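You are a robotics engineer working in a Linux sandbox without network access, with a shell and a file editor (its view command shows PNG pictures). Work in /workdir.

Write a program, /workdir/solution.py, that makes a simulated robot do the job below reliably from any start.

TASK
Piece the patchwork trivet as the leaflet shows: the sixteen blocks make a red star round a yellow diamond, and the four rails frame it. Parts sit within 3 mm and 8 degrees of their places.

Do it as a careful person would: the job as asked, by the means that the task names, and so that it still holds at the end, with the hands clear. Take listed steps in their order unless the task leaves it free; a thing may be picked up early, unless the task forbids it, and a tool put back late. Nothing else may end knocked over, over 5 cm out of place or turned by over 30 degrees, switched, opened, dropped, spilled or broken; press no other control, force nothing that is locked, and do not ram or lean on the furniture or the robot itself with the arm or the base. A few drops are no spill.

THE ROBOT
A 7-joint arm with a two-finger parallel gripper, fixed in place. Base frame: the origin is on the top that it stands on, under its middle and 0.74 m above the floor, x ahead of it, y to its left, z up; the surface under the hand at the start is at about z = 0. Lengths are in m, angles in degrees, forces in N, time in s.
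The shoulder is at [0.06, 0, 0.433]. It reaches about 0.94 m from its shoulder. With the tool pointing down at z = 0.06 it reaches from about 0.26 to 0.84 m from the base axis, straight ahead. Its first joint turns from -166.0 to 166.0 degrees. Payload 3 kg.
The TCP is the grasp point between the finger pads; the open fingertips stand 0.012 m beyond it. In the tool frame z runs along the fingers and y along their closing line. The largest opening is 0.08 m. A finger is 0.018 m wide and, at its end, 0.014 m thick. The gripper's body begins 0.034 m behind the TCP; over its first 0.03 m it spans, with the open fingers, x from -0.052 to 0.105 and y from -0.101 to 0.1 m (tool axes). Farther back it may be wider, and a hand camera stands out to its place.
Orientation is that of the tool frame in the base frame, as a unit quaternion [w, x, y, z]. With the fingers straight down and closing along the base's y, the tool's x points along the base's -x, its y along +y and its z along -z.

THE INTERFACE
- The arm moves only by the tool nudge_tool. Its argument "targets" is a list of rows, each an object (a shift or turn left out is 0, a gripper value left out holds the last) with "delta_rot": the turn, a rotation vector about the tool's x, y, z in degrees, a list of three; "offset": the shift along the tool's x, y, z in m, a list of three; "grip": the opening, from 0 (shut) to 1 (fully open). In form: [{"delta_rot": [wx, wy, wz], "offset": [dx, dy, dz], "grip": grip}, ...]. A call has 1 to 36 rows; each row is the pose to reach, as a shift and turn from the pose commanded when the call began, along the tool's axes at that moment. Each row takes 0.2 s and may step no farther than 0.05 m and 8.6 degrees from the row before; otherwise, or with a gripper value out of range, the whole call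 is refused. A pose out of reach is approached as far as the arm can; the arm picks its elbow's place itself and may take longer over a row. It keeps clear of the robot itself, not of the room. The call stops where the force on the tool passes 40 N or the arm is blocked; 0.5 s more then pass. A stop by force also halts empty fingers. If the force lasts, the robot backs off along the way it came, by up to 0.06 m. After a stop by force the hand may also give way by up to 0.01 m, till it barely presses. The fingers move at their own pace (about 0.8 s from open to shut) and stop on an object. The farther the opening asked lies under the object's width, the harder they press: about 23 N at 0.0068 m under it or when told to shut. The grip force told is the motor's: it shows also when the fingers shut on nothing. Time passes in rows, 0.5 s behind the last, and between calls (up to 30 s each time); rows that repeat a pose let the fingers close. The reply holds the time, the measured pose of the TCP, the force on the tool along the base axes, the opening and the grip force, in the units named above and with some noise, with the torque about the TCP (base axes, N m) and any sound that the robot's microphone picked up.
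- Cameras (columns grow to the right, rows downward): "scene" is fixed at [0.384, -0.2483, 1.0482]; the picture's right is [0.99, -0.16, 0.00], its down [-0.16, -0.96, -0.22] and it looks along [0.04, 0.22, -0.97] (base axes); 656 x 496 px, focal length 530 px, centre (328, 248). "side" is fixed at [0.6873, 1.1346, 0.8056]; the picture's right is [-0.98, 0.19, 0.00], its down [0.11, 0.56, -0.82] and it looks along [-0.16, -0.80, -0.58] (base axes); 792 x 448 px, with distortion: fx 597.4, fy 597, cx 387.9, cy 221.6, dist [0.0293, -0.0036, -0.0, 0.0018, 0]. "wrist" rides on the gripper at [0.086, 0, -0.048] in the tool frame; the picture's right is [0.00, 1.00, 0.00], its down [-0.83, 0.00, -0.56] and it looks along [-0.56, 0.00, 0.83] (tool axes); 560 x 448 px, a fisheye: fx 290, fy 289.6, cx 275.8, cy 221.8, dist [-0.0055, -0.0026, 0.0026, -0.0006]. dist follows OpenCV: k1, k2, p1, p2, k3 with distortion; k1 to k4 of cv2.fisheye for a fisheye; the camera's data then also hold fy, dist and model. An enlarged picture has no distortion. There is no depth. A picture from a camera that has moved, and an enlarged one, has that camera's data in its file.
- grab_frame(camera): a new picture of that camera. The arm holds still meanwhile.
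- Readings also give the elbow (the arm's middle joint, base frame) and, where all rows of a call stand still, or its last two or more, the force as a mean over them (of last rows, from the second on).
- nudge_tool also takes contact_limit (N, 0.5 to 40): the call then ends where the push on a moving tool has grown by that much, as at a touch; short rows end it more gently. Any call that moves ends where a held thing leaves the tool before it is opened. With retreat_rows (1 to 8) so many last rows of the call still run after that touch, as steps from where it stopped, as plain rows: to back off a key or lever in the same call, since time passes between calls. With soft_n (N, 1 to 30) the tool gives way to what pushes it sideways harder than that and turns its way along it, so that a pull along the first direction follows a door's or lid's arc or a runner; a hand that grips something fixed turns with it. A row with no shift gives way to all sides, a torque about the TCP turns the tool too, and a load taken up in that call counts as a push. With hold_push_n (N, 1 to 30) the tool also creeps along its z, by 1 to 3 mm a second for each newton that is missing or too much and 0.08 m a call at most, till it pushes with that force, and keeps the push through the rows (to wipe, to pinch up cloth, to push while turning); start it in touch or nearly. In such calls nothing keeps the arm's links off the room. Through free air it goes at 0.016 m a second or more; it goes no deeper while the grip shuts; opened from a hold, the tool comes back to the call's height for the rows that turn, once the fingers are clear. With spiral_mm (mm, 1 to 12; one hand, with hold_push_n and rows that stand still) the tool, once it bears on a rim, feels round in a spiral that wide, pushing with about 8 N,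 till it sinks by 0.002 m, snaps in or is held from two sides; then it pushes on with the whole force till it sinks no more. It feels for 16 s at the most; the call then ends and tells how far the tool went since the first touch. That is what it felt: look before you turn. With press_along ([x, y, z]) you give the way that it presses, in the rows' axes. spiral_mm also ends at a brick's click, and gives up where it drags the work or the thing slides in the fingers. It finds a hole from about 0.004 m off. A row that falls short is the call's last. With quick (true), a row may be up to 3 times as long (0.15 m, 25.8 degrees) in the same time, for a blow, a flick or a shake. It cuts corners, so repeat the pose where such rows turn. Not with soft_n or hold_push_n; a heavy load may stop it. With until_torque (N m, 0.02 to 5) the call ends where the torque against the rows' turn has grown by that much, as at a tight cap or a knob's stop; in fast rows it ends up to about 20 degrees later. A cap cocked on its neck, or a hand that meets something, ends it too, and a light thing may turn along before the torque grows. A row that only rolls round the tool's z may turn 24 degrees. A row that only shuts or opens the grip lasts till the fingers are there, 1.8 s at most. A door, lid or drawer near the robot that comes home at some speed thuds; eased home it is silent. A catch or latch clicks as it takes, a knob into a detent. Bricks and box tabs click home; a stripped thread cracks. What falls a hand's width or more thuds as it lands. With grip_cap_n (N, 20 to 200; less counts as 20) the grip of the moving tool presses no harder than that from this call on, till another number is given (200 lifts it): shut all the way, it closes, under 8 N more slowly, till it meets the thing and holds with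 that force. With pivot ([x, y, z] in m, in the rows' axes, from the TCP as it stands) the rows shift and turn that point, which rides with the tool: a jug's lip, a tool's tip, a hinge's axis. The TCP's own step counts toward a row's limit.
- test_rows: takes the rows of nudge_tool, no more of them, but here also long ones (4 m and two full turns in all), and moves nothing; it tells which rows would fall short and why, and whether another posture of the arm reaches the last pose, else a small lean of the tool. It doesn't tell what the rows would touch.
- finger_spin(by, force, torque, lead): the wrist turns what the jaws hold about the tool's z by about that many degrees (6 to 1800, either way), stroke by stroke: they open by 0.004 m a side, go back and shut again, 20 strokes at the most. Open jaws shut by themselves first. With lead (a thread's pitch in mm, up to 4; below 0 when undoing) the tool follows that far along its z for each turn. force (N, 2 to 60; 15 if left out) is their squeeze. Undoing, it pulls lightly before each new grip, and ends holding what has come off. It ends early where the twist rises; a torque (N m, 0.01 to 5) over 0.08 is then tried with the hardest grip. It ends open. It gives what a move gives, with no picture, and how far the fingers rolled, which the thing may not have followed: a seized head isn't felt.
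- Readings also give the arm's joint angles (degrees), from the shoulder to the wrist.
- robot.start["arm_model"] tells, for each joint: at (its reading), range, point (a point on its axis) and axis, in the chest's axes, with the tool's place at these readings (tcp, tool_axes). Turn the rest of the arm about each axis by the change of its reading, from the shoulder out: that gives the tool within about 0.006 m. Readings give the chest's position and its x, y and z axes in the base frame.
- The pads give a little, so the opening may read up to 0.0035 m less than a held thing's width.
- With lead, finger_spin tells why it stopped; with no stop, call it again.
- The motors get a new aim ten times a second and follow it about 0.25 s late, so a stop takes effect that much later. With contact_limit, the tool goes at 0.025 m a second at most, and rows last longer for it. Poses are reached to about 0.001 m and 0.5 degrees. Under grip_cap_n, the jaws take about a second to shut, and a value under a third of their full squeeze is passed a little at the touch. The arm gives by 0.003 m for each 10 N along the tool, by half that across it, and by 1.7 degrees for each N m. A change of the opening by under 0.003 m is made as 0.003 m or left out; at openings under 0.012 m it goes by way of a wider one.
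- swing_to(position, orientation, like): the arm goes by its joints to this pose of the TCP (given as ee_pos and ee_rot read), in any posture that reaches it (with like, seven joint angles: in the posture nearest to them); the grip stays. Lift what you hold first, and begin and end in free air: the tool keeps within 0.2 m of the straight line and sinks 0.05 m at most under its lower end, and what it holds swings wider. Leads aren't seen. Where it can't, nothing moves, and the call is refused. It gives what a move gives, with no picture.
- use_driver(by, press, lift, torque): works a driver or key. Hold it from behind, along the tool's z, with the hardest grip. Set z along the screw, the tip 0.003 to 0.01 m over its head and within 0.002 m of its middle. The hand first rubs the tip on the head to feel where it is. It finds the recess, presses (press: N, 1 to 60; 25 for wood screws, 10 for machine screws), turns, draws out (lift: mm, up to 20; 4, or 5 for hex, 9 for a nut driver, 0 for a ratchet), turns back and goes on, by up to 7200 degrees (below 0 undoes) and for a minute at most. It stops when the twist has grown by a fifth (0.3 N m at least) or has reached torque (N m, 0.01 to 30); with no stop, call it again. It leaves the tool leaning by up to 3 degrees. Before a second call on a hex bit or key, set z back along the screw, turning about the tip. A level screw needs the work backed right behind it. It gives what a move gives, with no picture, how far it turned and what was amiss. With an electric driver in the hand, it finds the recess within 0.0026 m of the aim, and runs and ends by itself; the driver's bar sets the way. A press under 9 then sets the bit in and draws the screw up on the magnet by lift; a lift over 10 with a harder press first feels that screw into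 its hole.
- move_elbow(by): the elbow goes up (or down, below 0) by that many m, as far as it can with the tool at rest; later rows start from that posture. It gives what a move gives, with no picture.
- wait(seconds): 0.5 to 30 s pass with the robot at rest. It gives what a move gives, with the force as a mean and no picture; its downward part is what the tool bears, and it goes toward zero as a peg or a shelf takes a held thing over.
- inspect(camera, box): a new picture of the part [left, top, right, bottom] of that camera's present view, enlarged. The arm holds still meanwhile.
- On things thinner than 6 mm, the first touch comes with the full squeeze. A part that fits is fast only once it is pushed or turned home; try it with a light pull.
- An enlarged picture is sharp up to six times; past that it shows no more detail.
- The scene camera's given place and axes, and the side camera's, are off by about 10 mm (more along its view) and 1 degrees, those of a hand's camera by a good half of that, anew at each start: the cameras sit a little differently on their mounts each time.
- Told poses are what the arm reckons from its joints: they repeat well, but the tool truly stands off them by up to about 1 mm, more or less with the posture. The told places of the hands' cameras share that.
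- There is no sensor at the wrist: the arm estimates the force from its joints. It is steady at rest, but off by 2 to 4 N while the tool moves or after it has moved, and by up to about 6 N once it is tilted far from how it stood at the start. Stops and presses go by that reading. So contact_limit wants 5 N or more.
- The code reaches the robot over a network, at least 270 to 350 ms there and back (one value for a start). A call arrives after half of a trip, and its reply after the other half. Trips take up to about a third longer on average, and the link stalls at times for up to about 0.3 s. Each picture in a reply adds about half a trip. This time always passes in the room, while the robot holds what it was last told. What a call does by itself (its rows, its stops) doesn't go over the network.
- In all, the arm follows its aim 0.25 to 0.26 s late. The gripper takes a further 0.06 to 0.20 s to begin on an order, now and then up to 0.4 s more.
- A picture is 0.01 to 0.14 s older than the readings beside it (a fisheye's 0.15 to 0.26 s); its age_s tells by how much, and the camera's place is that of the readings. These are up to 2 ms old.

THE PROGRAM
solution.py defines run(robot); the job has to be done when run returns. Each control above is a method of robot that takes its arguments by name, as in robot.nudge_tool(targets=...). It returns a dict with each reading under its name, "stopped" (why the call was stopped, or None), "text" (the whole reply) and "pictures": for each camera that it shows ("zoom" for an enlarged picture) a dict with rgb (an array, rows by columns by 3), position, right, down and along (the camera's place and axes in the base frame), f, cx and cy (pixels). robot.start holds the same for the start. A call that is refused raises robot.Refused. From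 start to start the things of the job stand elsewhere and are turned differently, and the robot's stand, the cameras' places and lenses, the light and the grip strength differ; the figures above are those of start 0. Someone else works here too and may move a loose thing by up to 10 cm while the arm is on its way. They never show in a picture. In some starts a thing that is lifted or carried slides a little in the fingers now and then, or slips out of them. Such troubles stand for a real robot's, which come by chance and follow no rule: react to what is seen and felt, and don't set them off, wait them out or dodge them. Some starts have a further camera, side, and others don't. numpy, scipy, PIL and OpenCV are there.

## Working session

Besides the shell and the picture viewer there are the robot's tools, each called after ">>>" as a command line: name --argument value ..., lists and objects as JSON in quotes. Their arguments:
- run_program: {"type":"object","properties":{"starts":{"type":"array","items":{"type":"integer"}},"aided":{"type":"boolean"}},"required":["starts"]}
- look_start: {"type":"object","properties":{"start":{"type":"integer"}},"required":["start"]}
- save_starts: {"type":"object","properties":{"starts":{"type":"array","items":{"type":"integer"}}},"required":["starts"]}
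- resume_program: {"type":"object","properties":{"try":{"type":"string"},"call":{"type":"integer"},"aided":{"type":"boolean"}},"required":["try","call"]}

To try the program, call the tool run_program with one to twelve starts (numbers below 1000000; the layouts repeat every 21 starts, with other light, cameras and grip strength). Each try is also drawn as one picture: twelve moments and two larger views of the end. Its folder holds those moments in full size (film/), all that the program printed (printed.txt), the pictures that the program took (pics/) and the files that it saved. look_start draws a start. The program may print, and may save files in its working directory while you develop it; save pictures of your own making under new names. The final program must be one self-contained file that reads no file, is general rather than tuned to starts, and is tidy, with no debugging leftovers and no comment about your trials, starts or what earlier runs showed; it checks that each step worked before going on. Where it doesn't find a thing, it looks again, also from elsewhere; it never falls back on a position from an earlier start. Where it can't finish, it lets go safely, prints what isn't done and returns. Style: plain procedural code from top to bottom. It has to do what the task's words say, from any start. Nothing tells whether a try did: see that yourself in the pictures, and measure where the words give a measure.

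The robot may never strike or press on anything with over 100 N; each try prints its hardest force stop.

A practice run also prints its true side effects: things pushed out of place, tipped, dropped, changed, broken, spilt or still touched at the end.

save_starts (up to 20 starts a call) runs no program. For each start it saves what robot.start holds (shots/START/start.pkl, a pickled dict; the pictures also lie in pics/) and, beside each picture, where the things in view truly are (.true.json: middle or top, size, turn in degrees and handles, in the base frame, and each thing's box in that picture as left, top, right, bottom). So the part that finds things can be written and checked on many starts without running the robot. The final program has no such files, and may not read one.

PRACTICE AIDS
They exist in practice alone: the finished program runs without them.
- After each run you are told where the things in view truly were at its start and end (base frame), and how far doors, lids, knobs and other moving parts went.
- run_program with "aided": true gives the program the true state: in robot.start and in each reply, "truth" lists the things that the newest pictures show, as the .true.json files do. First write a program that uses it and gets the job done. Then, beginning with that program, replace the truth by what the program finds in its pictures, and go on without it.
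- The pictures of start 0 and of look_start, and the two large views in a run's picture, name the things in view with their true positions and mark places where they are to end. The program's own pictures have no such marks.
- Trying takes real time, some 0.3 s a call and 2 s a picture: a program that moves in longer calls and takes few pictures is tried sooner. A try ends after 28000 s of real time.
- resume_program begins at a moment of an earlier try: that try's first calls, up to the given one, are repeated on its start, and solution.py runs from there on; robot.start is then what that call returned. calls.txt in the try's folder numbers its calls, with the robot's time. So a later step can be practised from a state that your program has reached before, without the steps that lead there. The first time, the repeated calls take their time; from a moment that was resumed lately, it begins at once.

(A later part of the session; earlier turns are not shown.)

View /workdir/tmp/f1.png

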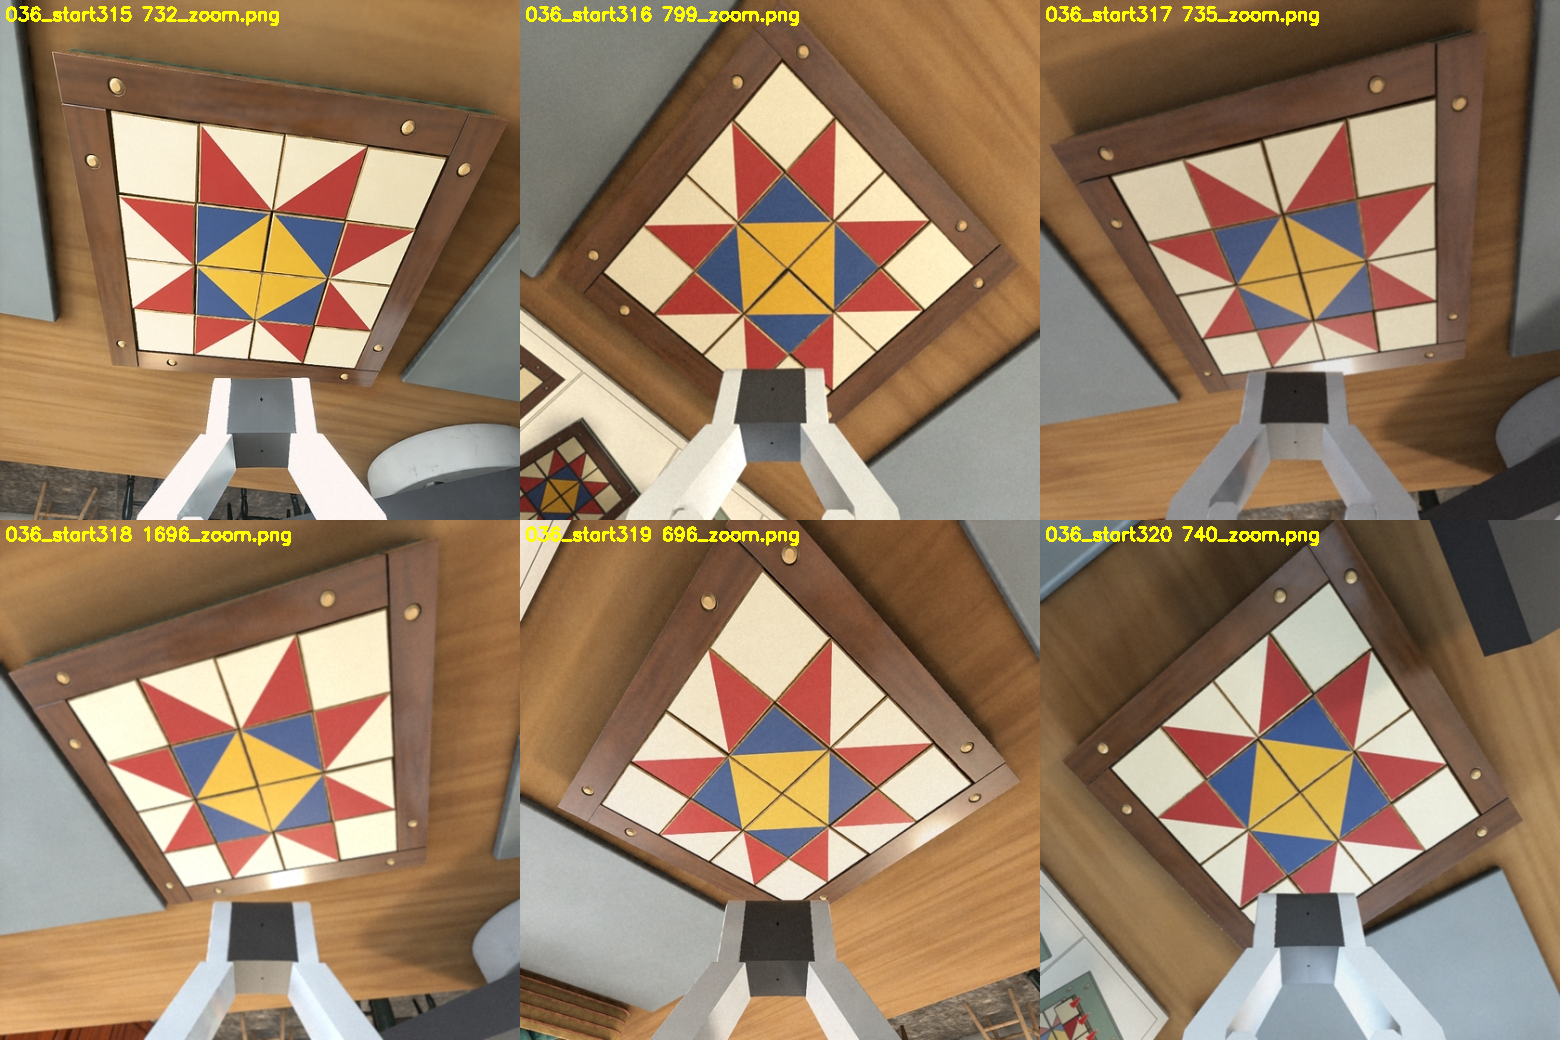

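View /workdir/tmp/f2.png

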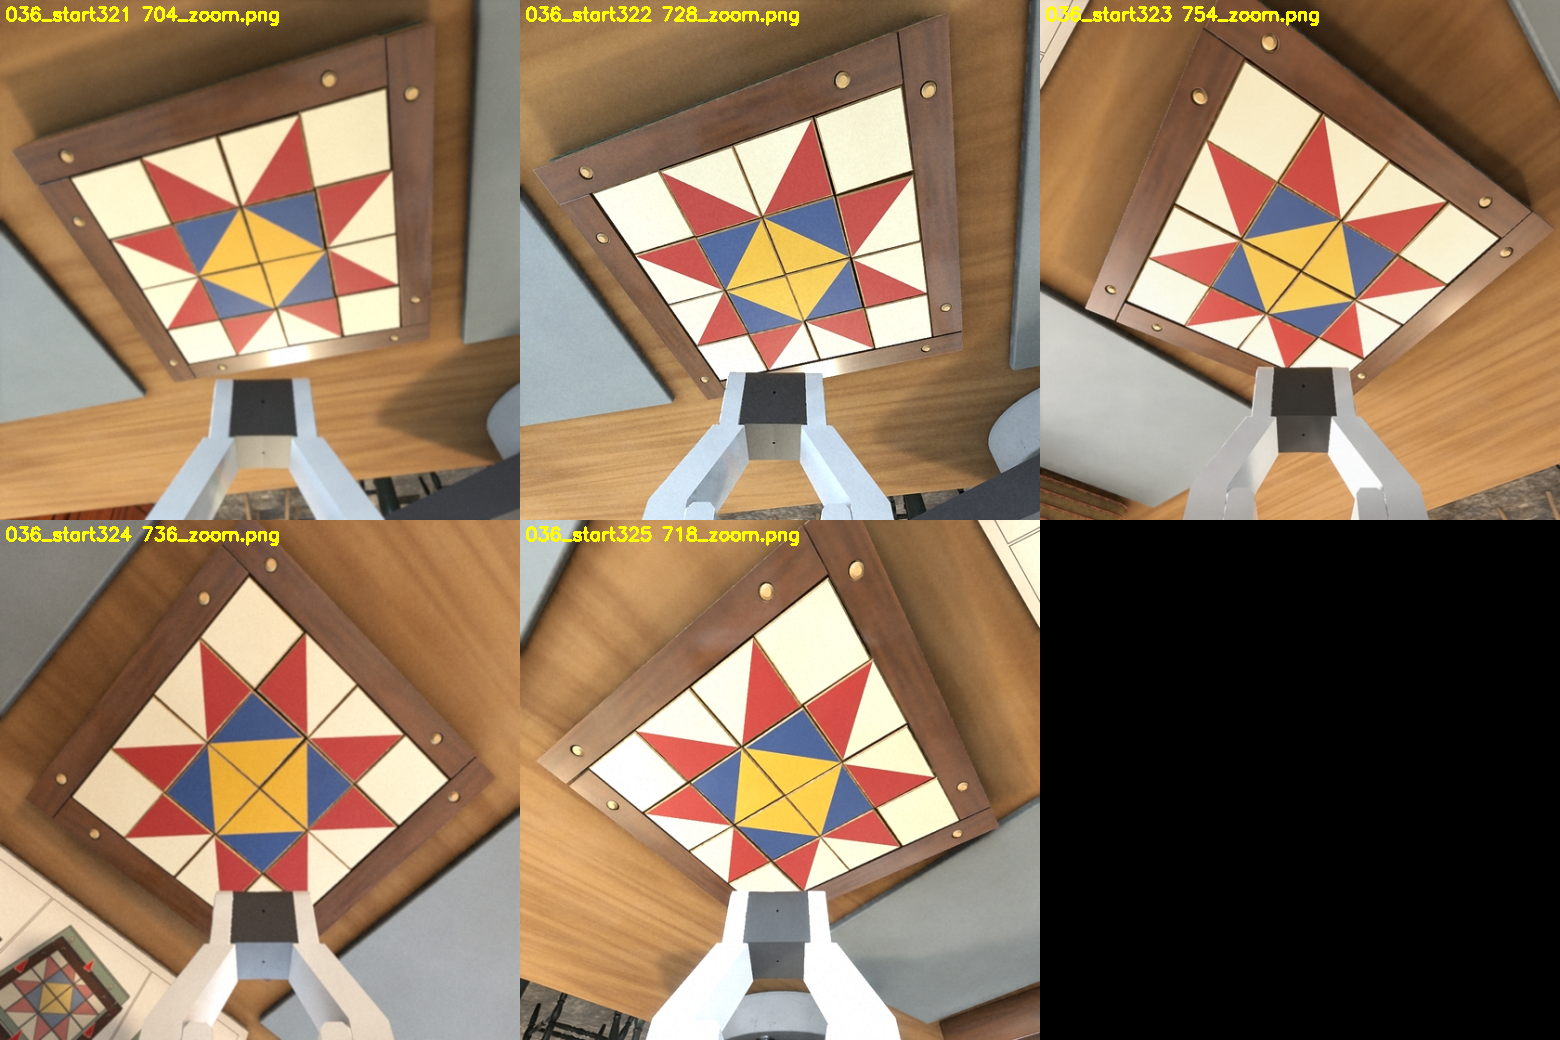

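```bash
cd /workdir && head -5 runs/036_start318/calls.txt; awk '{t=$2+0; if (t>300 && t<1900) print}' runs/036_start318/calls.txt | awk '{print $4}' | sort | uniq -c; python - <<'EOF'
import glob, os, json, cv2, numpy as np
pics = sorted(glob.glob('runs/036_start318/pics/*.png'), key=lambda p: int(os.path.basename(p).split('_')[0]))
print(len(pics)); print([os.path.basename(p)[:-4] for p in pics])
EOF
```

```text
1 1.3 s nudge_tool
2 1.7 s grab_frame
3 4.4 s swing_to
4 4.7 s grab_frame
5 7.0 s swing_to
     48 grab_frame
    204 inspect
    433 nudge_tool
    190 swing_to
     19 test_rows
      5 wait
383
['000_scene', '000_wrist', '000_side', '002_scene', '004_wrist', '007_wrist', '009_wrist', '011_wrist', '014_wrist', '016_wrist', '018_wrist', '021_wrist', '023_wrist', '025_wrist', '028_wrist', '030_wrist', '033_wrist', '035_wrist', '039_zoom', '041_zoom', '044_zoom', '047_zoom', '049_zoom', '052_zoom', '056_wrist', '062_zoom', '065_zoom', '069_zoom', '092_zoom', '105_zoom', '106_wrist', '118_zoom', '131_zoom', '132_wrist', '147_zoom', '160_zoom', '161_wrist', '173_zoom', '177_zoom', '190_zoom', '192_wrist', '204_zoom', '216_zoom', '217_wrist', '229_zoom', '241_zoom', '245_zoom', '248_zoom', '250_zoom', '252_zoom', '254_zoom', '256_zoom', '259_zoom', '261_zoom', '264_zoom', '266_zoom', '268_zoom', '271_zoom', '291_zoom', '304_zoom', '305_wrist', '307_zoom', '309_zoom', '312_zoom', '313_wrist', '318_zoom', '319_wrist', '326_zoom', '329_zoom', '331_zoom', '333_zoom', '335_zoom', '337_zoom', '339_zoom', '343_zoom', '345_zoom', '347_zoom', '349_zoom', '361_zoom', '362_wrist', '369_zoom', '370_wrist', '376_zoom', '377_wrist', '390_zoom', '392_zoom', '394_zoom', '396_zoom', '398_zoom', '402_zoom', '413_zoom', '414_wrist', '421_zoom', '422_wrist', '427_zoom', '428_wrist',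 '436_zoom', '438_zoom', '440_zoom', '443_zoom', '454_zoom', '455_wrist', '460_zoom', '461_wrist', '465_zoom', '466_wrist', '480_zoom', '482_zoom', '484_zoom', '486_zoom', '489_zoom', '491_zoom', '493_zoom', '496_zoom', '498_zoom', '500_zoom', '502_zoom', '504_zoom', '507_zoom', '509_zoom', '512_zoom', '514_zoom', '526_zoom', '527_wrist', '531_zoom', '532_wrist', '540_zoom', '541_wrist', '553_zoom', '555_zoom', '557_zoom', '559_zoom', '561_zoom', '564_zoom', '566_zoom', '569_zoom', '571_zoom', '573_zoom', '575_zoom', '586_zoom', '587_wrist', '592_zoom', '593_wrist', '598_zoom', '599_wrist', '611_zoom', '613_zoom', '615_zoom', '617_zoom', '619_zoom', '621_zoom', '624_zoom', '627_zoom', '629_zoom', '631_zoom', '633_zoom', '644_zoom', '645_wrist', '650_zoom', '651_wrist', '659_zoom', '660_wrist', '670_zoom', '672_zoom', '674_zoom', '676_zoom', '678_zoom', '680_zoom', '682_zoom', '685_zoom', '688_zoom', '690_zoom', '692_zoom', '703_zoom', '704_wrist', '709_zoom', '710_wrist', '714_zoom', '715_wrist', '727_zoom', '729_zoom', '731_zoom', '733_zoom', '735_zoom', '737_zoom', '739_zoom', '742_zoom', '754_zoom', '757_zoom', '759_zoom', '761_zoom', '763_zoom', '765_zoom', '776_zoom', '777_wrist', '782_zoom', '783_wrist', '790_zoom', '791_wrist', '802_zoom', '804_zoom', '806_zoom', '808_zoom', '810_zoom', '812_zoom', '814_zoom', '817_zoom', '828_zoom', '829_wrist', '835_zoom', '836_wrist', '840_zoom', '841_wrist', '849_zoom', '851_zoom', '853_zoom', '855_zoom', '857_zoom', '859_zoom', '870_zoom', '872_wrist', '879_zoom', '880_wrist', '887_zoom', '888_wrist', '901_zoom', '903_zoom', '905_zoom', '907_zoom', '909_zoom', '911_zoom', '913_zoom', '917_zoom', '928_zoom', '929_wrist', '936_zoom', '937_wrist', '941_zoom', '942_wrist', '954_zoom', '956_zoom', '958_zoom', '960_zoom', '963_zoom',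 '965_zoom', '967_zoom', '970_zoom', '981_zoom', '982_wrist', '986_zoom', '987_wrist', '992_zoom', '993_wrist', '1004_zoom', '1006_zoom', '1008_zoom', '1011_zoom', '1013_zoom', '1015_zoom', '1017_zoom', '1020_zoom', '1031_zoom', '1032_wrist', '1036_zoom', '1037_wrist', '1044_zoom', '1045_wrist', '1054_zoom', '1056_zoom', '1058_zoom', '1061_zoom', '1063_zoom', '1065_zoom', '1067_zoom', '1070_zoom', '1072_zoom', '1074_zoom', '1076_zoom', '1087_zoom', '1088_wrist', '1092_zoom', '1093_wrist', '1099_zoom', '1100_wrist', '1111_zoom', '1114_zoom', '1116_zoom', '1118_zoom', '1120_zoom', '1123_zoom', '1134_zoom', '1135_wrist', '1141_zoom', '1142_wrist', '1153_zoom', '1165_zoom', '1166_wrist', '1178_zoom', '1191_zoom', '1193_zoom', '1196_zoom', '1198_zoom', '1200_zoom', '1216_zoom', '1218_zoom', '1221_zoom', '1224_zoom', '1236_zoom', '1237_wrist', '1241_zoom', '1242_wrist', '1246_zoom', '1247_wrist', '1258_zoom', '1260_zoom', '1262_zoom', '1264_zoom', '1266_zoom', '1270_zoom', '1282_zoom', '1283_wrist', '1287_zoom', '1288_wrist', '1292_zoom', '1293_wrist', '1309_zoom', '1322_zoom', '1323_wrist', '1334_zoom', '1346_zoom', '1347_wrist', '1360_zoom', '1373_zoom', '1374_wrist', '1385_zoom', '1397_zoom', '1398_wrist', '1409_zoom', '1422_zoom', '1423_wrist', '1435_zoom', '1448_zoom', '1449_wrist', '1461_zoom', '1465_zoom', '1478_zoom', '1479_wrist', '1491_zoom', '1492_wrist', '1507_zoom', '1509_zoom', '1513_zoom', '1527_zoom', '1528_wrist', '1533_zoom', '1534_wrist', '1538_zoom', '1539_wrist', '1551_zoom', '1553_zoom', '1556_wrist', '1564_zoom', '1566_zoom', '1569_zoom', '1581_zoom', '1583_zoom', '1585_zoom', '1587_zoom', '1601_zoom', '1602_wrist', '1615_zoom', '1628_zoom', '1629_wrist', '1640_zoom', '1652_zoom', '1653_wrist', '1665_zoom', '1678_zoom', '1679_wrist', '1683_zoom', '1684_wrist',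 '1694_zoom', '1696_zoom']
```

>>> run_program --starts '[326,327,328,329,330,331,332,333,334,335]' --aided false

```text
start 326: the program ran to its end; ended at 982 s after 615 calls; force stops 0; side effects: none; picture: runs/037_start326/film.png
truly, at the start (base frame, m): trivet backboard middle [0.483, 0.061, 0.013], turned -137.0 degrees; cream quilt block middle [0.822, 0.279, 0.015], turned 135.0 degrees; red and cream quilt block middle [0.68, 0.405, 0.015], turned 85.0 degrees; red and cream quilt block middle [0.745, 0.353, 0.015], turned 110.0 degrees; cream quilt block middle [0.603, 0.217, 0.015], turned -132.0 degrees; red and cream quilt block middle [0.783, 0.182, 0.015], turned -32.0 degrees; blue and yellow quilt block middle [0.321, -0.066, 0.015], turned -42.0 degrees; blue and yellow quilt block middle [0.867, 0.222, 0.015], turned 50.0 degrees; red and cream quilt block middle [0.644, 0.268, 0.015], turned 113.0 degrees; red and cream quilt block middle [0.716, 0.225, 0.015], turned 42.0 degrees; blue and yellow quilt block middle [0.393, -0.098, 0.015], turned 143.0 degrees; blue and yellow quilt block middle [0.268, -0.014, 0.015], turned -42.0 degrees; red and cream quilt block middle [0.709, 0.111, 0.015], turned 136.0 degrees; cream quilt block middle [0.411, -0.171, 0.015], turned -52.0 degrees; red and cream quilt block middle [0.632, 0.148, 0.015], turned 17.0 degrees; red and cream quilt block middle [0.451, 0.454, 0.007], turned 15.0 degrees
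truly, at the end (base frame, m): trivet backboard middle [0.483, 0.061, 0.013], turned -137.0 degrees; cream quilt block middle [0.385, 0.064, 0.018], turned 134.0 degrees; red and cream quilt block middle [0.453, 0.128, 0.018], turned 133.0 degrees; red and cream quilt block middle [0.419, 0.096, 0.018], turned 44.0 degrees; cream quilt block middle [0.581, 0.058, 0.018], turned -137.0 degrees; red and cream quilt block middle [0.518, 0.124, 0.018], turned -47.0 degrees; blue and yellow quilt block middle [0.482, 0.028, 0.018], turned 43.0 degrees; blue and yellow quilt block middle [0.45, 0.062, 0.018], turned -47.0 degrees; red and cream quilt block middle [0.55, 0.091, 0.018], turned 43.0 degrees; red and cream quilt block middle [0.448, -0.003, 0.018], turned 133.0 degrees; blue and yellow quilt block middle [0.516, 0.06, 0.018], turned 134.0 degrees; blue and yellow quilt block middle [0.484, 0.093, 0.018], turned -137.0 degrees; red and cream quilt block middle [0.513, -0.006, 0.018], turned -48.0 degrees; cream quilt block middle [0.486, 0.159, 0.018], turned 43.0 degrees; red and cream quilt block middle [0.546, 0.026, 0.018], turned -137.0 degrees; red and cream quilt block middle [0.417, 0.031, 0.018], turned -136.0 degrees
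Trouble with a blue part: it slipped out of the fingers
The trivet is pieced.

start 327: the program ran to its end; ended at 1269 s after 762 calls; force stops 0; side effects: none; picture: runs/037_start327/film.png
truly, at the start (base frame, m): trivet backboard middle [0.456, 0.006, 0.013], turned 128.0 degrees; cream quilt block middle [0.741, 0.249, 0.015], turned 134.0 degrees; red and cream quilt block middle [0.546, 0.347, 0.011], turned 133.0 degrees; red and cream quilt block middle [0.688, 0.302, 0.015], turned 135.0 degrees; cream quilt block middle [0.567, 0.182, 0.015], turned -132.0 degrees; red and cream quilt block middle [0.752, 0.13, 0.015], turned -142.0 degrees; blue and yellow quilt block middle [0.27, -0.095, 0.015], turned -45.0 degrees; blue and yellow quilt block middle [0.828, 0.193, 0.015], turned -73.0 degrees; red and cream quilt block middle [0.628, 0.242, 0.015], turned 46.0 degrees; red and cream quilt block middle [0.681, 0.189, 0.015], turned 42.0 degrees; blue and yellow quilt block middle [0.32, -0.151, 0.015], turned 42.0 degrees; blue and yellow quilt block middle [0.23, -0.029, 0.015], turned -152.0 degrees; red and cream quilt block middle [0.674, 0.076, 0.015], turned 136.0 degrees; cream quilt block middle [0.381, -0.183, 0.015], turned 57.0 degrees; red and cream quilt block middle [0.621, 0.129, 0.015], turned -137.0 degrees; red and cream quilt block middle [0.444, 0.401, 0.007], turned 148.0 degrees
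truly, at the end (base frame, m): trivet backboard middle [0.436, 0.019, 0.013], turned 131.0 degrees; cream quilt block middle [0.339, 0.026, 0.018], turned 131.0 degrees; red and cream quilt block middle [0.369, -0.009, 0.018], turned -140.0 degrees; red and cream quilt block middle [0.408, 0.087, 0.018], turned 130.0 degrees; cream quilt block middle [0.429, -0.078, 0.018], turned -139.0 degrees; red and cream quilt block middle [0.474, 0.081, 0.018], turned -49.0 degrees; blue and yellow quilt block middle [0.439, 0.052, 0.018], turned -139.0 degrees; blue and yellow quilt block middle [0.404, 0.021, 0.018], turned -49.0 degrees; red and cream quilt block middle [0.399, -0.044, 0.018], turned 131.0 degrees; red and cream quilt block middle [0.503, 0.047, 0.018], turned 41.0 degrees; blue and yellow quilt block middle [0.469, 0.017, 0.018], turned 131.0 degrees; blue and yellow quilt block middle [0.434, -0.013, 0.018], turned 41.0 degrees; red and cream quilt block middle [0.464, -0.048, 0.018], turned -49.0 degrees; cream quilt block middle [0.533, 0.012, 0.018], turned 131.0 degrees; red and cream quilt block middle [0.499, -0.018, 0.018], turned -139.0 degrees; red and cream quilt block middle [0.374, 0.056, 0.018], turned 41.0 degrees
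The trivet is pieced.

start 328: the program ran to its end; ended at 993 s after 602 calls; force stops 0; side effects: none; picture: runs/037_start328/film.png
truly, at the start (base frame, m): trivet backboard middle [0.496, 0.012, 0.013], turned -128.0 degrees; cream quilt block middle [0.764, 0.272, 0.015], turned 89.0 degrees; red and cream quilt block middle [0.411, 0.368, 0.007], turned 51.0 degrees; red and cream quilt block middle [0.72, 0.328, 0.015], turned 137.0 degrees; cream quilt block middle [0.577, 0.191, 0.015], turned 163.0 degrees; red and cream quilt block middle [0.755, 0.156, 0.015], turned 159.0 degrees; blue and yellow quilt block middle [0.296, -0.063, 0.015], turned -40.0 degrees; blue and yellow quilt block middle [0.829, 0.225, 0.015], turned 134.0 degrees; red and cream quilt block middle [0.656, 0.301, 0.015], turned 52.0 degrees; red and cream quilt block middle [0.716, 0.215, 0.015], turned 44.0 degrees; blue and yellow quilt block middle [0.351, -0.114, 0.015], turned 47.0 degrees; blue and yellow quilt block middle [0.242, -0.011, 0.015], turned -41.0 degrees; red and cream quilt block middle [0.712, 0.102, 0.015], turned 137.0 degrees; cream quilt block middle [0.405, -0.166, 0.015], turned 137.0 degrees; red and cream quilt block middle [0.622, 0.131, 0.015], turned 128.0 degrees; red and cream quilt block middle [0.55, 0.421, 0.007], turned 132.0 degrees
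truly, at the end (base frame, m): trivet backboard middle [0.481, 0.033, 0.013], turned -123.0 degrees; cream quilt block middle [0.386, 0.012, 0.018], turned 147.0 degrees; red and cream quilt block middle [0.499, 0.104, 0.018], turned -33.0 degrees; red and cream quilt block middle [0.41, 0.051, 0.018], turned 58.0 degrees; cream quilt block middle [0.576, 0.054, 0.018], turned -123.0 degrees; red and cream quilt block middle [0.526, -0.024, 0.018], turned -33.0 degrees; blue and yellow quilt block middle [0.473, 0.065, 0.018], turned -123.0 degrees; blue and yellow quilt block middle [0.449, 0.026, 0.018], turned -33.0 degrees; red and cream quilt block middle [0.425, -0.013, 0.018], turned -124.0 degrees; red and cream quilt block middle [0.537, 0.079, 0.018], turned 57.0 degrees; blue and yellow quilt block middle [0.512, 0.041, 0.018], turned 148.0 degrees; blue and yellow quilt block middle [0.488, 0.001, 0.018], turned 57.0 degrees; red and cream quilt block middle [0.463, -0.038, 0.018], turned 147.0 degrees; cream quilt block middle [0.502, -0.063, 0.018], turned 147.0 degrees; red and cream quilt block middle [0.552, 0.015, 0.018], turned -123.0 degrees; red and cream quilt block middle [0.434, 0.09, 0.018], turned 148.0 degrees
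The trivet is pieced.

start 329: the program ran to its end; ended at 1228 s after 721 calls; force stops 0; side effects: none; picture: runs/037_start329/film.png
truly, at the start (base frame, m): trivet backboard middle [0.403, -0.021, 0.013], turned -135.0 degrees; cream quilt block middle [0.705, 0.214, 0.015], turned 134.0 degrees; red and cream quilt block middle [0.299, 0.32, 0.007], turned -32.0 degrees; red and cream quilt block middle [0.652, 0.267, 0.015], turned 135.0 degrees; cream quilt block middle [0.532, 0.147, 0.015], turned -132.0 degrees; red and cream quilt block middle [0.722, 0.068, 0.015], turned 116.0 degrees; blue and yellow quilt block middle [0.229, -0.129, 0.015], turned -42.0 degrees; blue and yellow quilt block middle [0.746, 0.169, 0.015], turned -51.0 degrees; red and cream quilt block middle [0.592, 0.207, 0.015], turned 46.0 degrees; red and cream quilt block middle [0.645, 0.154, 0.015], turned 42.0 degrees; blue and yellow quilt block middle [0.282, -0.182, 0.015], turned 45.0 degrees; blue and yellow quilt block middle [0.197, -0.067, 0.015], turned 61.0 degrees; red and cream quilt block middle [0.607, 0.002, 0.015], turned 134.0 degrees; cream quilt block middle [0.46, -0.178, 0.007], turned -137.0 degrees; red and cream quilt block middle [0.585, 0.094, 0.015], turned -137.0 degrees; red and cream quilt block middle [0.469, 0.182, 0.015], turned -23.0 degrees
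truly, at the end (base frame, m): trivet backboard middle [0.403, -0.021, 0.013], turned -135.0 degrees; cream quilt block middle [0.306, -0.022, 0.018], turned 135.0 degrees; red and cream quilt block middle [0.338, 0.011, 0.018], turned 44.0 degrees; red and cream quilt block middle [0.37, 0.044, 0.018], turned 135.0 degrees; cream quilt block middle [0.404, -0.119, 0.018], turned 135.0 degrees; red and cream quilt block middle [0.338, -0.055, 0.018], turned -135.0 degrees; blue and yellow quilt block middle [0.403, 0.011, 0.018], turned -135.0 degrees; blue and yellow quilt block middle [0.371, -0.022, 0.018], turned -46.0 degrees; red and cream quilt block middle [0.371, -0.086, 0.018], turned 135.0 degrees; red and cream quilt block middle [0.435, 0.043, 0.018], turned -45.0 degrees; blue and yellow quilt block middle [0.436, -0.021, 0.018], turned 135.0 degrees; blue and yellow quilt block middle [0.404, -0.054, 0.018], turned 45.0 degrees; red and cream quilt block middle [0.468, -0.054, 0.018], turned -134.0 degrees; cream quilt block middle [0.501, -0.021, 0.018], turned -45.0 degrees; red and cream quilt block middle [0.468, 0.012, 0.018], turned 45.0 degrees; red and cream quilt block middle [0.436, -0.087, 0.018], turned -45.0 degrees
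The trivet is pieced.

start 330: the program ran to its end; ended at 1246 s after 723 calls; force stops 0; side effects: none; picture: runs/037_start330/film.png
truly, at the start (base frame, m): trivet backboard middle [0.438, 0.014, 0.013], turned -135.0 degrees; cream quilt block middle [0.741, 0.249, 0.015], turned 134.0 degrees; red and cream quilt block middle [0.562, 0.416, 0.007], turned 5.0 degrees; red and cream quilt block middle [0.688, 0.302, 0.015], turned 135.0 degrees; cream quilt block middle [0.567, 0.182, 0.015], turned -132.0 degrees; red and cream quilt block middle [0.734, 0.136, 0.015], turned -44.0 degrees; blue and yellow quilt block middle [0.283, -0.089, 0.015], turned -46.0 degrees; blue and yellow quilt block middle [0.794, 0.196, 0.015], turned 133.0 degrees; red and cream quilt block middle [0.628, 0.242, 0.015], turned 46.0 degrees; red and cream quilt block middle [0.681, 0.189, 0.015], turned 42.0 degrees; blue and yellow quilt block middle [0.333, -0.145, 0.015], turned 41.0 degrees; blue and yellow quilt block middle [0.234, -0.033, 0.015], turned -46.0 degrees; red and cream quilt block middle [0.644, 0.029, 0.014], turned 119.0 degrees; cream quilt block middle [0.405, -0.205, 0.015], turned 64.0 degrees; red and cream quilt block middle [0.578, 0.095, 0.014], turned 30.0 degrees; red and cream quilt block middle [0.448, 0.243, 0.012], turned 152.0 degrees
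truly, at the end (base frame, m): trivet backboard middle [0.438, 0.014, 0.013], turned -135.0 degrees; cream quilt block middle [0.341, 0.013, 0.018], turned -44.0 degrees; red and cream quilt block middle [0.373, 0.047, 0.018], turned 45.0 degrees; red and cream quilt block middle [0.405, 0.079, 0.018], turned 135.0 degrees; cream quilt block middle [0.536, 0.014, 0.018], turned -134.0 degrees; red and cream quilt block middle [0.471, 0.079, 0.018], turned -44.0 degrees; blue and yellow quilt block middle [0.406, 0.014, 0.018], turned -45.0 degrees; blue and yellow quilt block middle [0.438, 0.046, 0.018], turned -134.0 degrees; red and cream quilt block middle [0.504, 0.046, 0.018], turned 45.0 degrees; red and cream quilt block middle [0.405, -0.051, 0.018], turned 135.0 degrees; blue and yellow quilt block middle [0.471, 0.014, 0.018], turned 136.0 degrees; blue and yellow quilt block middle [0.438, -0.019, 0.018], turned 46.0 degrees; red and cream quilt block middle [0.503, -0.018, 0.018], turned -135.0 degrees; cream quilt block middle [0.438, -0.084, 0.018], turned 45.0 degrees; red and cream quilt block middle [0.373, -0.019, 0.018], turned -135.0 degrees; red and cream quilt block middle [0.471, -0.051, 0.018], turned -45.0 degrees
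Trouble with a cream part: it slipped out of the fingers
Trouble with a red part: it slipped out of the fingers
Trouble with a red part: it slipped out of the fingers
Trouble with a cream part: it slipped out of the fingers
The trivet is pieced.

start 331: the program ran to its end; ended at 968 s after 599 calls; force stops 0; side effects: none; picture: runs/037_start331/film.png
truly, at the start (base frame, m): trivet backboard middle [0.454, 0.035, 0.013], turned -43.0 degrees; cream quilt block middle [0.776, 0.285, 0.015], turned 134.0 degrees; red and cream quilt block middle [0.42, 0.423, 0.007], turned -129.0 degrees; red and cream quilt block middle [0.723, 0.338, 0.015], turned 135.0 degrees; cream quilt block middle [0.53, 0.181, 0.007], turned 36.0 degrees; red and cream quilt block middle [0.769, 0.171, 0.015], turned -44.0 degrees; blue and yellow quilt block middle [0.319, -0.067, 0.015], turned -42.0 degrees; blue and yellow quilt block middle [0.812, 0.226, 0.015], turned -158.0 degrees; red and cream quilt block middle [0.663, 0.278, 0.015], turned 46.0 degrees; red and cream quilt block middle [0.716, 0.225, 0.015], turned 42.0 degrees; blue and yellow quilt block middle [0.372, -0.12, 0.015], turned 45.0 degrees; blue and yellow quilt block middle [0.266, -0.014, 0.015], turned -42.0 degrees; red and cream quilt block middle [0.651, 0.074, 0.012], turned 165.0 degrees; cream quilt block middle [0.43, -0.195, 0.015], turned 141.0 degrees; red and cream quilt block middle [0.716, 0.117, 0.015], turned 166.0 degrees; red and cream quilt block middle [0.638, 0.453, 0.007], turned -59.0 degrees
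truly, at the end (base frame, m): trivet backboard middle [0.454, 0.035, 0.013], turned -43.0 degrees; cream quilt block middle [0.357, 0.032, 0.018], turned 137.0 degrees; red and cream quilt block middle [0.391, 0.0, 0.018], turned -134.0 degrees; red and cream quilt block middle [0.419, 0.098, 0.018], turned 138.0 degrees; cream quilt block middle [0.552, 0.038, 0.018], turned 47.0 degrees; red and cream quilt block middle [0.484, 0.101, 0.018], turned -43.0 degrees; blue and yellow quilt block middle [0.456, 0.002, 0.018], turned 47.0 degrees; blue and yellow quilt block middle [0.421, 0.034, 0.018], turned -43.0 degrees; red and cream quilt block middle [0.518, 0.069, 0.018], turned 48.0 degrees; red and cream quilt block middle [0.424, -0.032, 0.018], turned 137.0 degrees; blue and yellow quilt block middle [0.487, 0.036, 0.018], turned 137.0 degrees; blue and yellow quilt block middle [0.453, 0.067, 0.018], turned -133.0 degrees; red and cream quilt block middle [0.521, 0.005, 0.018], turned -133.0 degrees; cream quilt block middle [0.451, 0.132, 0.018], turned 136.0 degrees; red and cream quilt block middle [0.489, -0.029, 0.018], turned -43.0 degrees; red and cream quilt block middle [0.388, 0.066, 0.018], turned 47.0 degrees
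Trouble with a red part: it slipped out of the fingers
The trivet is pieced.

start 332: the program ran to its end; ended at 996 s after 608 calls; force stops 0; side effects: none; picture: runs/037_start332/film.png
truly, at the start (base frame, m): trivet backboard middle [0.475, 0.027, 0.013], turned -131.0 degrees; cream quilt block middle [0.742, 0.267, 0.015], turned 123.0 degrees; red and cream quilt block middle [0.543, 0.267, 0.015], turned -139.0 degrees; red and cream quilt block middle [0.692, 0.309, 0.015], turned -133.0 degrees; cream quilt block middle [0.584, 0.195, 0.015], turned -134.0 degrees; red and cream quilt block middle [0.748, 0.143, 0.015], turned -46.0 degrees; blue and yellow quilt block middle [0.311, -0.055, 0.015], turned -41.0 degrees; blue and yellow quilt block middle [0.813, 0.23, 0.015], turned -110.0 degrees; red and cream quilt block middle [0.646, 0.253, 0.015], turned 43.0 degrees; red and cream quilt block middle [0.697, 0.198, 0.015], turned 40.0 degrees; blue and yellow quilt block middle [0.365, -0.107, 0.015], turned 46.0 degrees; blue and yellow quilt block middle [0.257, -0.003, 0.015], turned -42.0 degrees; red and cream quilt block middle [0.686, 0.085, 0.015], turned 134.0 degrees; cream quilt block middle [0.419, -0.16, 0.015], turned 136.0 degrees; red and cream quilt block middle [0.635, 0.14, 0.015], turned -139.0 degrees; red and cream quilt block middle [0.559, 0.511, 0.007], turned 111.0 degrees
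truly, at the end (base frame, m): trivet backboard middle [0.477, 0.041, 0.013], turned -130.0 degrees; cream quilt block middle [0.38, 0.033, 0.018], turned 141.0 degrees; red and cream quilt block middle [0.515, -0.021, 0.018], turned -40.0 degrees; red and cream quilt block middle [0.409, 0.068, 0.018], turned 51.0 degrees; cream quilt block middle [0.486, -0.056, 0.018], turned 140.0 degrees; red and cream quilt block middle [0.416, 0.003, 0.018], turned -130.0 degrees; blue and yellow quilt block middle [0.48, 0.009, 0.018], turned 50.0 degrees; blue and yellow quilt block middle [0.446, 0.039, 0.018], turned -40.0 degrees; red and cream quilt block middle [0.504, 0.109, 0.018], turned -40.0 degrees; red and cream quilt block middle [0.539, 0.08, 0.018], turned 50.0 degrees; blue and yellow quilt block middle [0.51, 0.044, 0.018], turned 140.0 degrees; blue and yellow quilt block middle [0.475, 0.073, 0.018], turned -130.0 degrees; red and cream quilt block middle [0.451, -0.026, 0.018], turned 141.0 degrees; cream quilt block middle [0.574, 0.05, 0.018], turned -130.0 degrees; red and cream quilt block middle [0.545, 0.014, 0.018], turned -130.0 degrees; red and cream quilt block middle [0.439, 0.103, 0.018], turned 140.0 degrees
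The trivet is pieced.

start 333: the program ran to its end; ended at 1019 s after 635 calls; force stops 0; side effects: none; picture: runs/037_start333/film.png
truly, at the start (base frame, m): trivet backboard middle [0.438, 0.014, 0.013], turned -135.0 degrees; cream quilt block middle [0.742, 0.239, 0.015], turned -15.0 degrees; red and cream quilt block middle [0.409, 0.277, 0.007], turned 50.0 degrees; red and cream quilt block middle [0.688, 0.302, 0.015], turned 135.0 degrees; cream quilt block middle [0.559, 0.165, 0.015], turned -51.0 degrees; red and cream quilt block middle [0.774, 0.111, 0.013], turned -38.0 degrees; blue and yellow quilt block middle [0.268, -0.105, 0.015], turned -40.0 degrees; blue and yellow quilt block middle [0.825, 0.171, 0.015], turned -4.0 degrees; red and cream quilt block middle [0.628, 0.242, 0.015], turned 46.0 degrees; red and cream quilt block middle [0.677, 0.153, 0.015], turned -44.0 degrees; blue and yellow quilt block middle [0.322, -0.156, 0.015], turned 47.0 degrees; blue and yellow quilt block middle [0.213, -0.054, 0.015], turned -41.0 degrees; red and cream quilt block middle [0.639, 0.031, 0.014], turned -139.0 degrees; cream quilt block middle [0.377, -0.208, 0.015], turned 137.0 degrees; red and cream quilt block middle [0.595, 0.098, 0.015], turned 128.0 degrees; red and cream quilt block middle [0.6, 0.408, 0.011], turned -94.0 degrees
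truly, at the end (base frame, m): trivet backboard middle [0.438, 0.014, 0.013], turned -135.0 degrees; cream quilt block middle [0.341, 0.014, 0.018], turned -45.0 degrees; red and cream quilt block middle [0.503, 0.046, 0.018], turned 45.0 degrees; red and cream quilt block middle [0.373, -0.019, 0.018], turned -135.0 degrees; cream quilt block middle [0.536, 0.014, 0.018], turned 46.0 degrees; red and cream quilt block middle [0.373, 0.047, 0.018], turned 46.0 degrees; blue and yellow quilt block middle [0.439, 0.047, 0.018], turned -135.0 degrees; blue and yellow quilt block middle [0.405, 0.014, 0.018], turned -45.0 degrees; red and cream quilt block middle [0.471, 0.08, 0.018], turned -45.0 degrees; red and cream quilt block middle [0.406, -0.051, 0.018], turned 135.0 degrees; blue and yellow quilt block middle [0.471, 0.014, 0.018], turned 135.0 degrees; blue and yellow quilt block middle [0.438, -0.019, 0.018], turned 45.0 degrees; red and cream quilt block middle [0.471, -0.051, 0.018], turned -44.0 degrees; cream quilt block middle [0.438, 0.111, 0.018], turned 135.0 degrees; red and cream quilt block middle [0.503, -0.019, 0.018], turned -135.0 degrees; red and cream quilt block middle [0.405, 0.079, 0.018], turned 136.0 degrees
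Trouble with a cream part: it slipped out of the fingers
The trivet is pieced.

start 334: the program ran to its end; ended at 1094 s after 650 calls; force stops 0; side effects: none; picture: runs/037_start334/film.png
truly, at the start (base frame, m): trivet backboard middle [0.394, -0.056, 0.013], turned 41.0 degrees; cream quilt block middle [0.67, 0.178, 0.015], turned 134.0 degrees; red and cream quilt block middle [0.512, 0.403, 0.007], turned 4.0 degrees; red and cream quilt block middle [0.632, 0.247, 0.015], turned -108.0 degrees; cream quilt block middle [0.497, 0.111, 0.015], turned -132.0 degrees; red and cream quilt block middle [0.686, 0.059, 0.015], turned -121.0 degrees; blue and yellow quilt block middle [0.217, -0.189, 0.015], turned -128.0 degrees; blue and yellow quilt block middle [0.723, 0.125, 0.015], turned 133.0 degrees; red and cream quilt block middle [0.582, 0.192, 0.015], turned 173.0 degrees; red and cream quilt block middle [0.609, 0.09, 0.015], turned 48.0 degrees; blue and yellow quilt block middle [0.265, -0.226, 0.015], turned 45.0 degrees; blue and yellow quilt block middle [0.189, -0.11, 0.015], turned -35.0 degrees; red and cream quilt block middle [0.603, 0.005, 0.015], turned 136.0 degrees; cream quilt block middle [0.318, -0.279, 0.015], turned 135.0 degrees; red and cream quilt block middle [0.55, 0.058, 0.015], turned -137.0 degrees; red and cream quilt block middle [0.409, 0.352, 0.007], turned 32.0 degrees
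truly, at the end (base frame, m): trivet backboard middle [0.397, -0.042, 0.013], turned 42.0 degrees; cream quilt block middle [0.299, -0.037, 0.018], turned -47.0 degrees; red and cream quilt block middle [0.367, 0.025, 0.018], turned 133.0 degrees; red and cream quilt block middle [0.333, -0.006, 0.018], turned 43.0 degrees; cream quilt block middle [0.494, -0.046, 0.018], turned -137.0 degrees; red and cream quilt block middle [0.433, 0.021, 0.018], turned -47.0 degrees; blue and yellow quilt block middle [0.365, -0.04, 0.018], turned -48.0 degrees; blue and yellow quilt block middle [0.399, -0.009, 0.018], turned -138.0 degrees; red and cream quilt block middle [0.362, -0.105, 0.018], turned 133.0 degrees; red and cream quilt block middle [0.464, -0.012, 0.018], turned 42.0 degrees; blue and yellow quilt block middle [0.429, -0.043, 0.018], turned 133.0 degrees; blue and yellow quilt block middle [0.395, -0.074, 0.018], turned 42.0 degrees; red and cream quilt block middle [0.426, -0.108, 0.018], turned -48.0 degrees; cream quilt block middle [0.392, -0.139, 0.018], turned 133.0 degrees; red and cream quilt block middle [0.461, -0.077, 0.018], turned -137.0 degrees; red and cream quilt block middle [0.331, -0.071, 0.018], turned -137.0 degrees
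Trouble with a red part: it slipped out of the fingers
Trouble with a red part: it slipped out of the fingers
The trivet is pieced.

start 335: the program ran to its end; ended at 1078 s after 664 calls; force stops 0; side effects: none; picture: runs/037_start335/film.png
truly, at the start (base frame, m): trivet backboard middle [0.312, 0.314, 0.013], turned -84.0 degrees; cream quilt block middle [0.348, 0.7, 0.015], turned 179.0 degrees; red and cream quilt block middle [0.091, 0.637, 0.007], turned 97.0 degrees; red and cream quilt block middle [0.273, 0.7, 0.015], turned -180.0 degrees; cream quilt block middle [0.273, 0.53, 0.015], turned -87.0 degrees; red and cream quilt block middle [0.45, 0.604, 0.015], turned -73.0 degrees; blue and yellow quilt block middle [0.245, 0.125, 0.015], turned 3.0 degrees; blue and yellow quilt block middle [0.445, 0.703, 0.015], turned 73.0 degrees; red and cream quilt block middle [0.273, 0.615, 0.015], turned 91.0 degrees; red and cream quilt block middle [0.348, 0.615, 0.015], turned 87.0 degrees; blue and yellow quilt block middle [0.322, 0.147, 0.015], turned 99.0 degrees; blue and yellow quilt block middle [0.17, 0.125, 0.015], turned 2.0 degrees; red and cream quilt block middle [0.413, 0.539, 0.015], turned -178.0 degrees; cream quilt block middle [0.395, 0.124, 0.015], turned 180.0 degrees; red and cream quilt block middle [0.341, 0.514, 0.015], turned 139.0 degrees; red and cream quilt block middle [0.178, 0.72, 0.015], turned 69.0 degrees
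truly, at the end (base frame, m): trivet backboard middle [0.309, 0.321, 0.013], turned -82.0 degrees; cream quilt block middle [0.251, 0.244, 0.018], turned -81.0 degrees; red and cream quilt block middle [0.238, 0.334, 0.018], turned -173.0 degrees; red and cream quilt block middle [0.296, 0.249, 0.018], turned -82.0 degrees; cream quilt block middle [0.23, 0.38, 0.018], turned -83.0 degrees; red and cream quilt block middle [0.276, 0.387, 0.018], turned 8.0 degrees; blue and yellow quilt block middle [0.283, 0.341, 0.018], turned -82.0 degrees; blue and yellow quilt block middle [0.289, 0.295, 0.018], turned 8.0 degrees; red and cream quilt block middle [0.341, 0.257, 0.018], turned -172.0 degrees; red and cream quilt block middle [0.322, 0.393, 0.018], turned 99.0 degrees; blue and yellow quilt block middle [0.329, 0.347, 0.018], turned -172.0 degrees; blue and yellow quilt block middle [0.335, 0.302, 0.018], turned 98.0 degrees; red and cream quilt block middle [0.381, 0.309, 0.018], turned 9.0 degrees; cream quilt block middle [0.367, 0.4, 0.018], turned -82.0 degrees; red and cream quilt block middle [0.374, 0.354, 0.018], turned -82.0 degrees; red and cream quilt block middle [0.244, 0.289, 0.018], turned 98.0 degrees
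The trivet is pieced.
```

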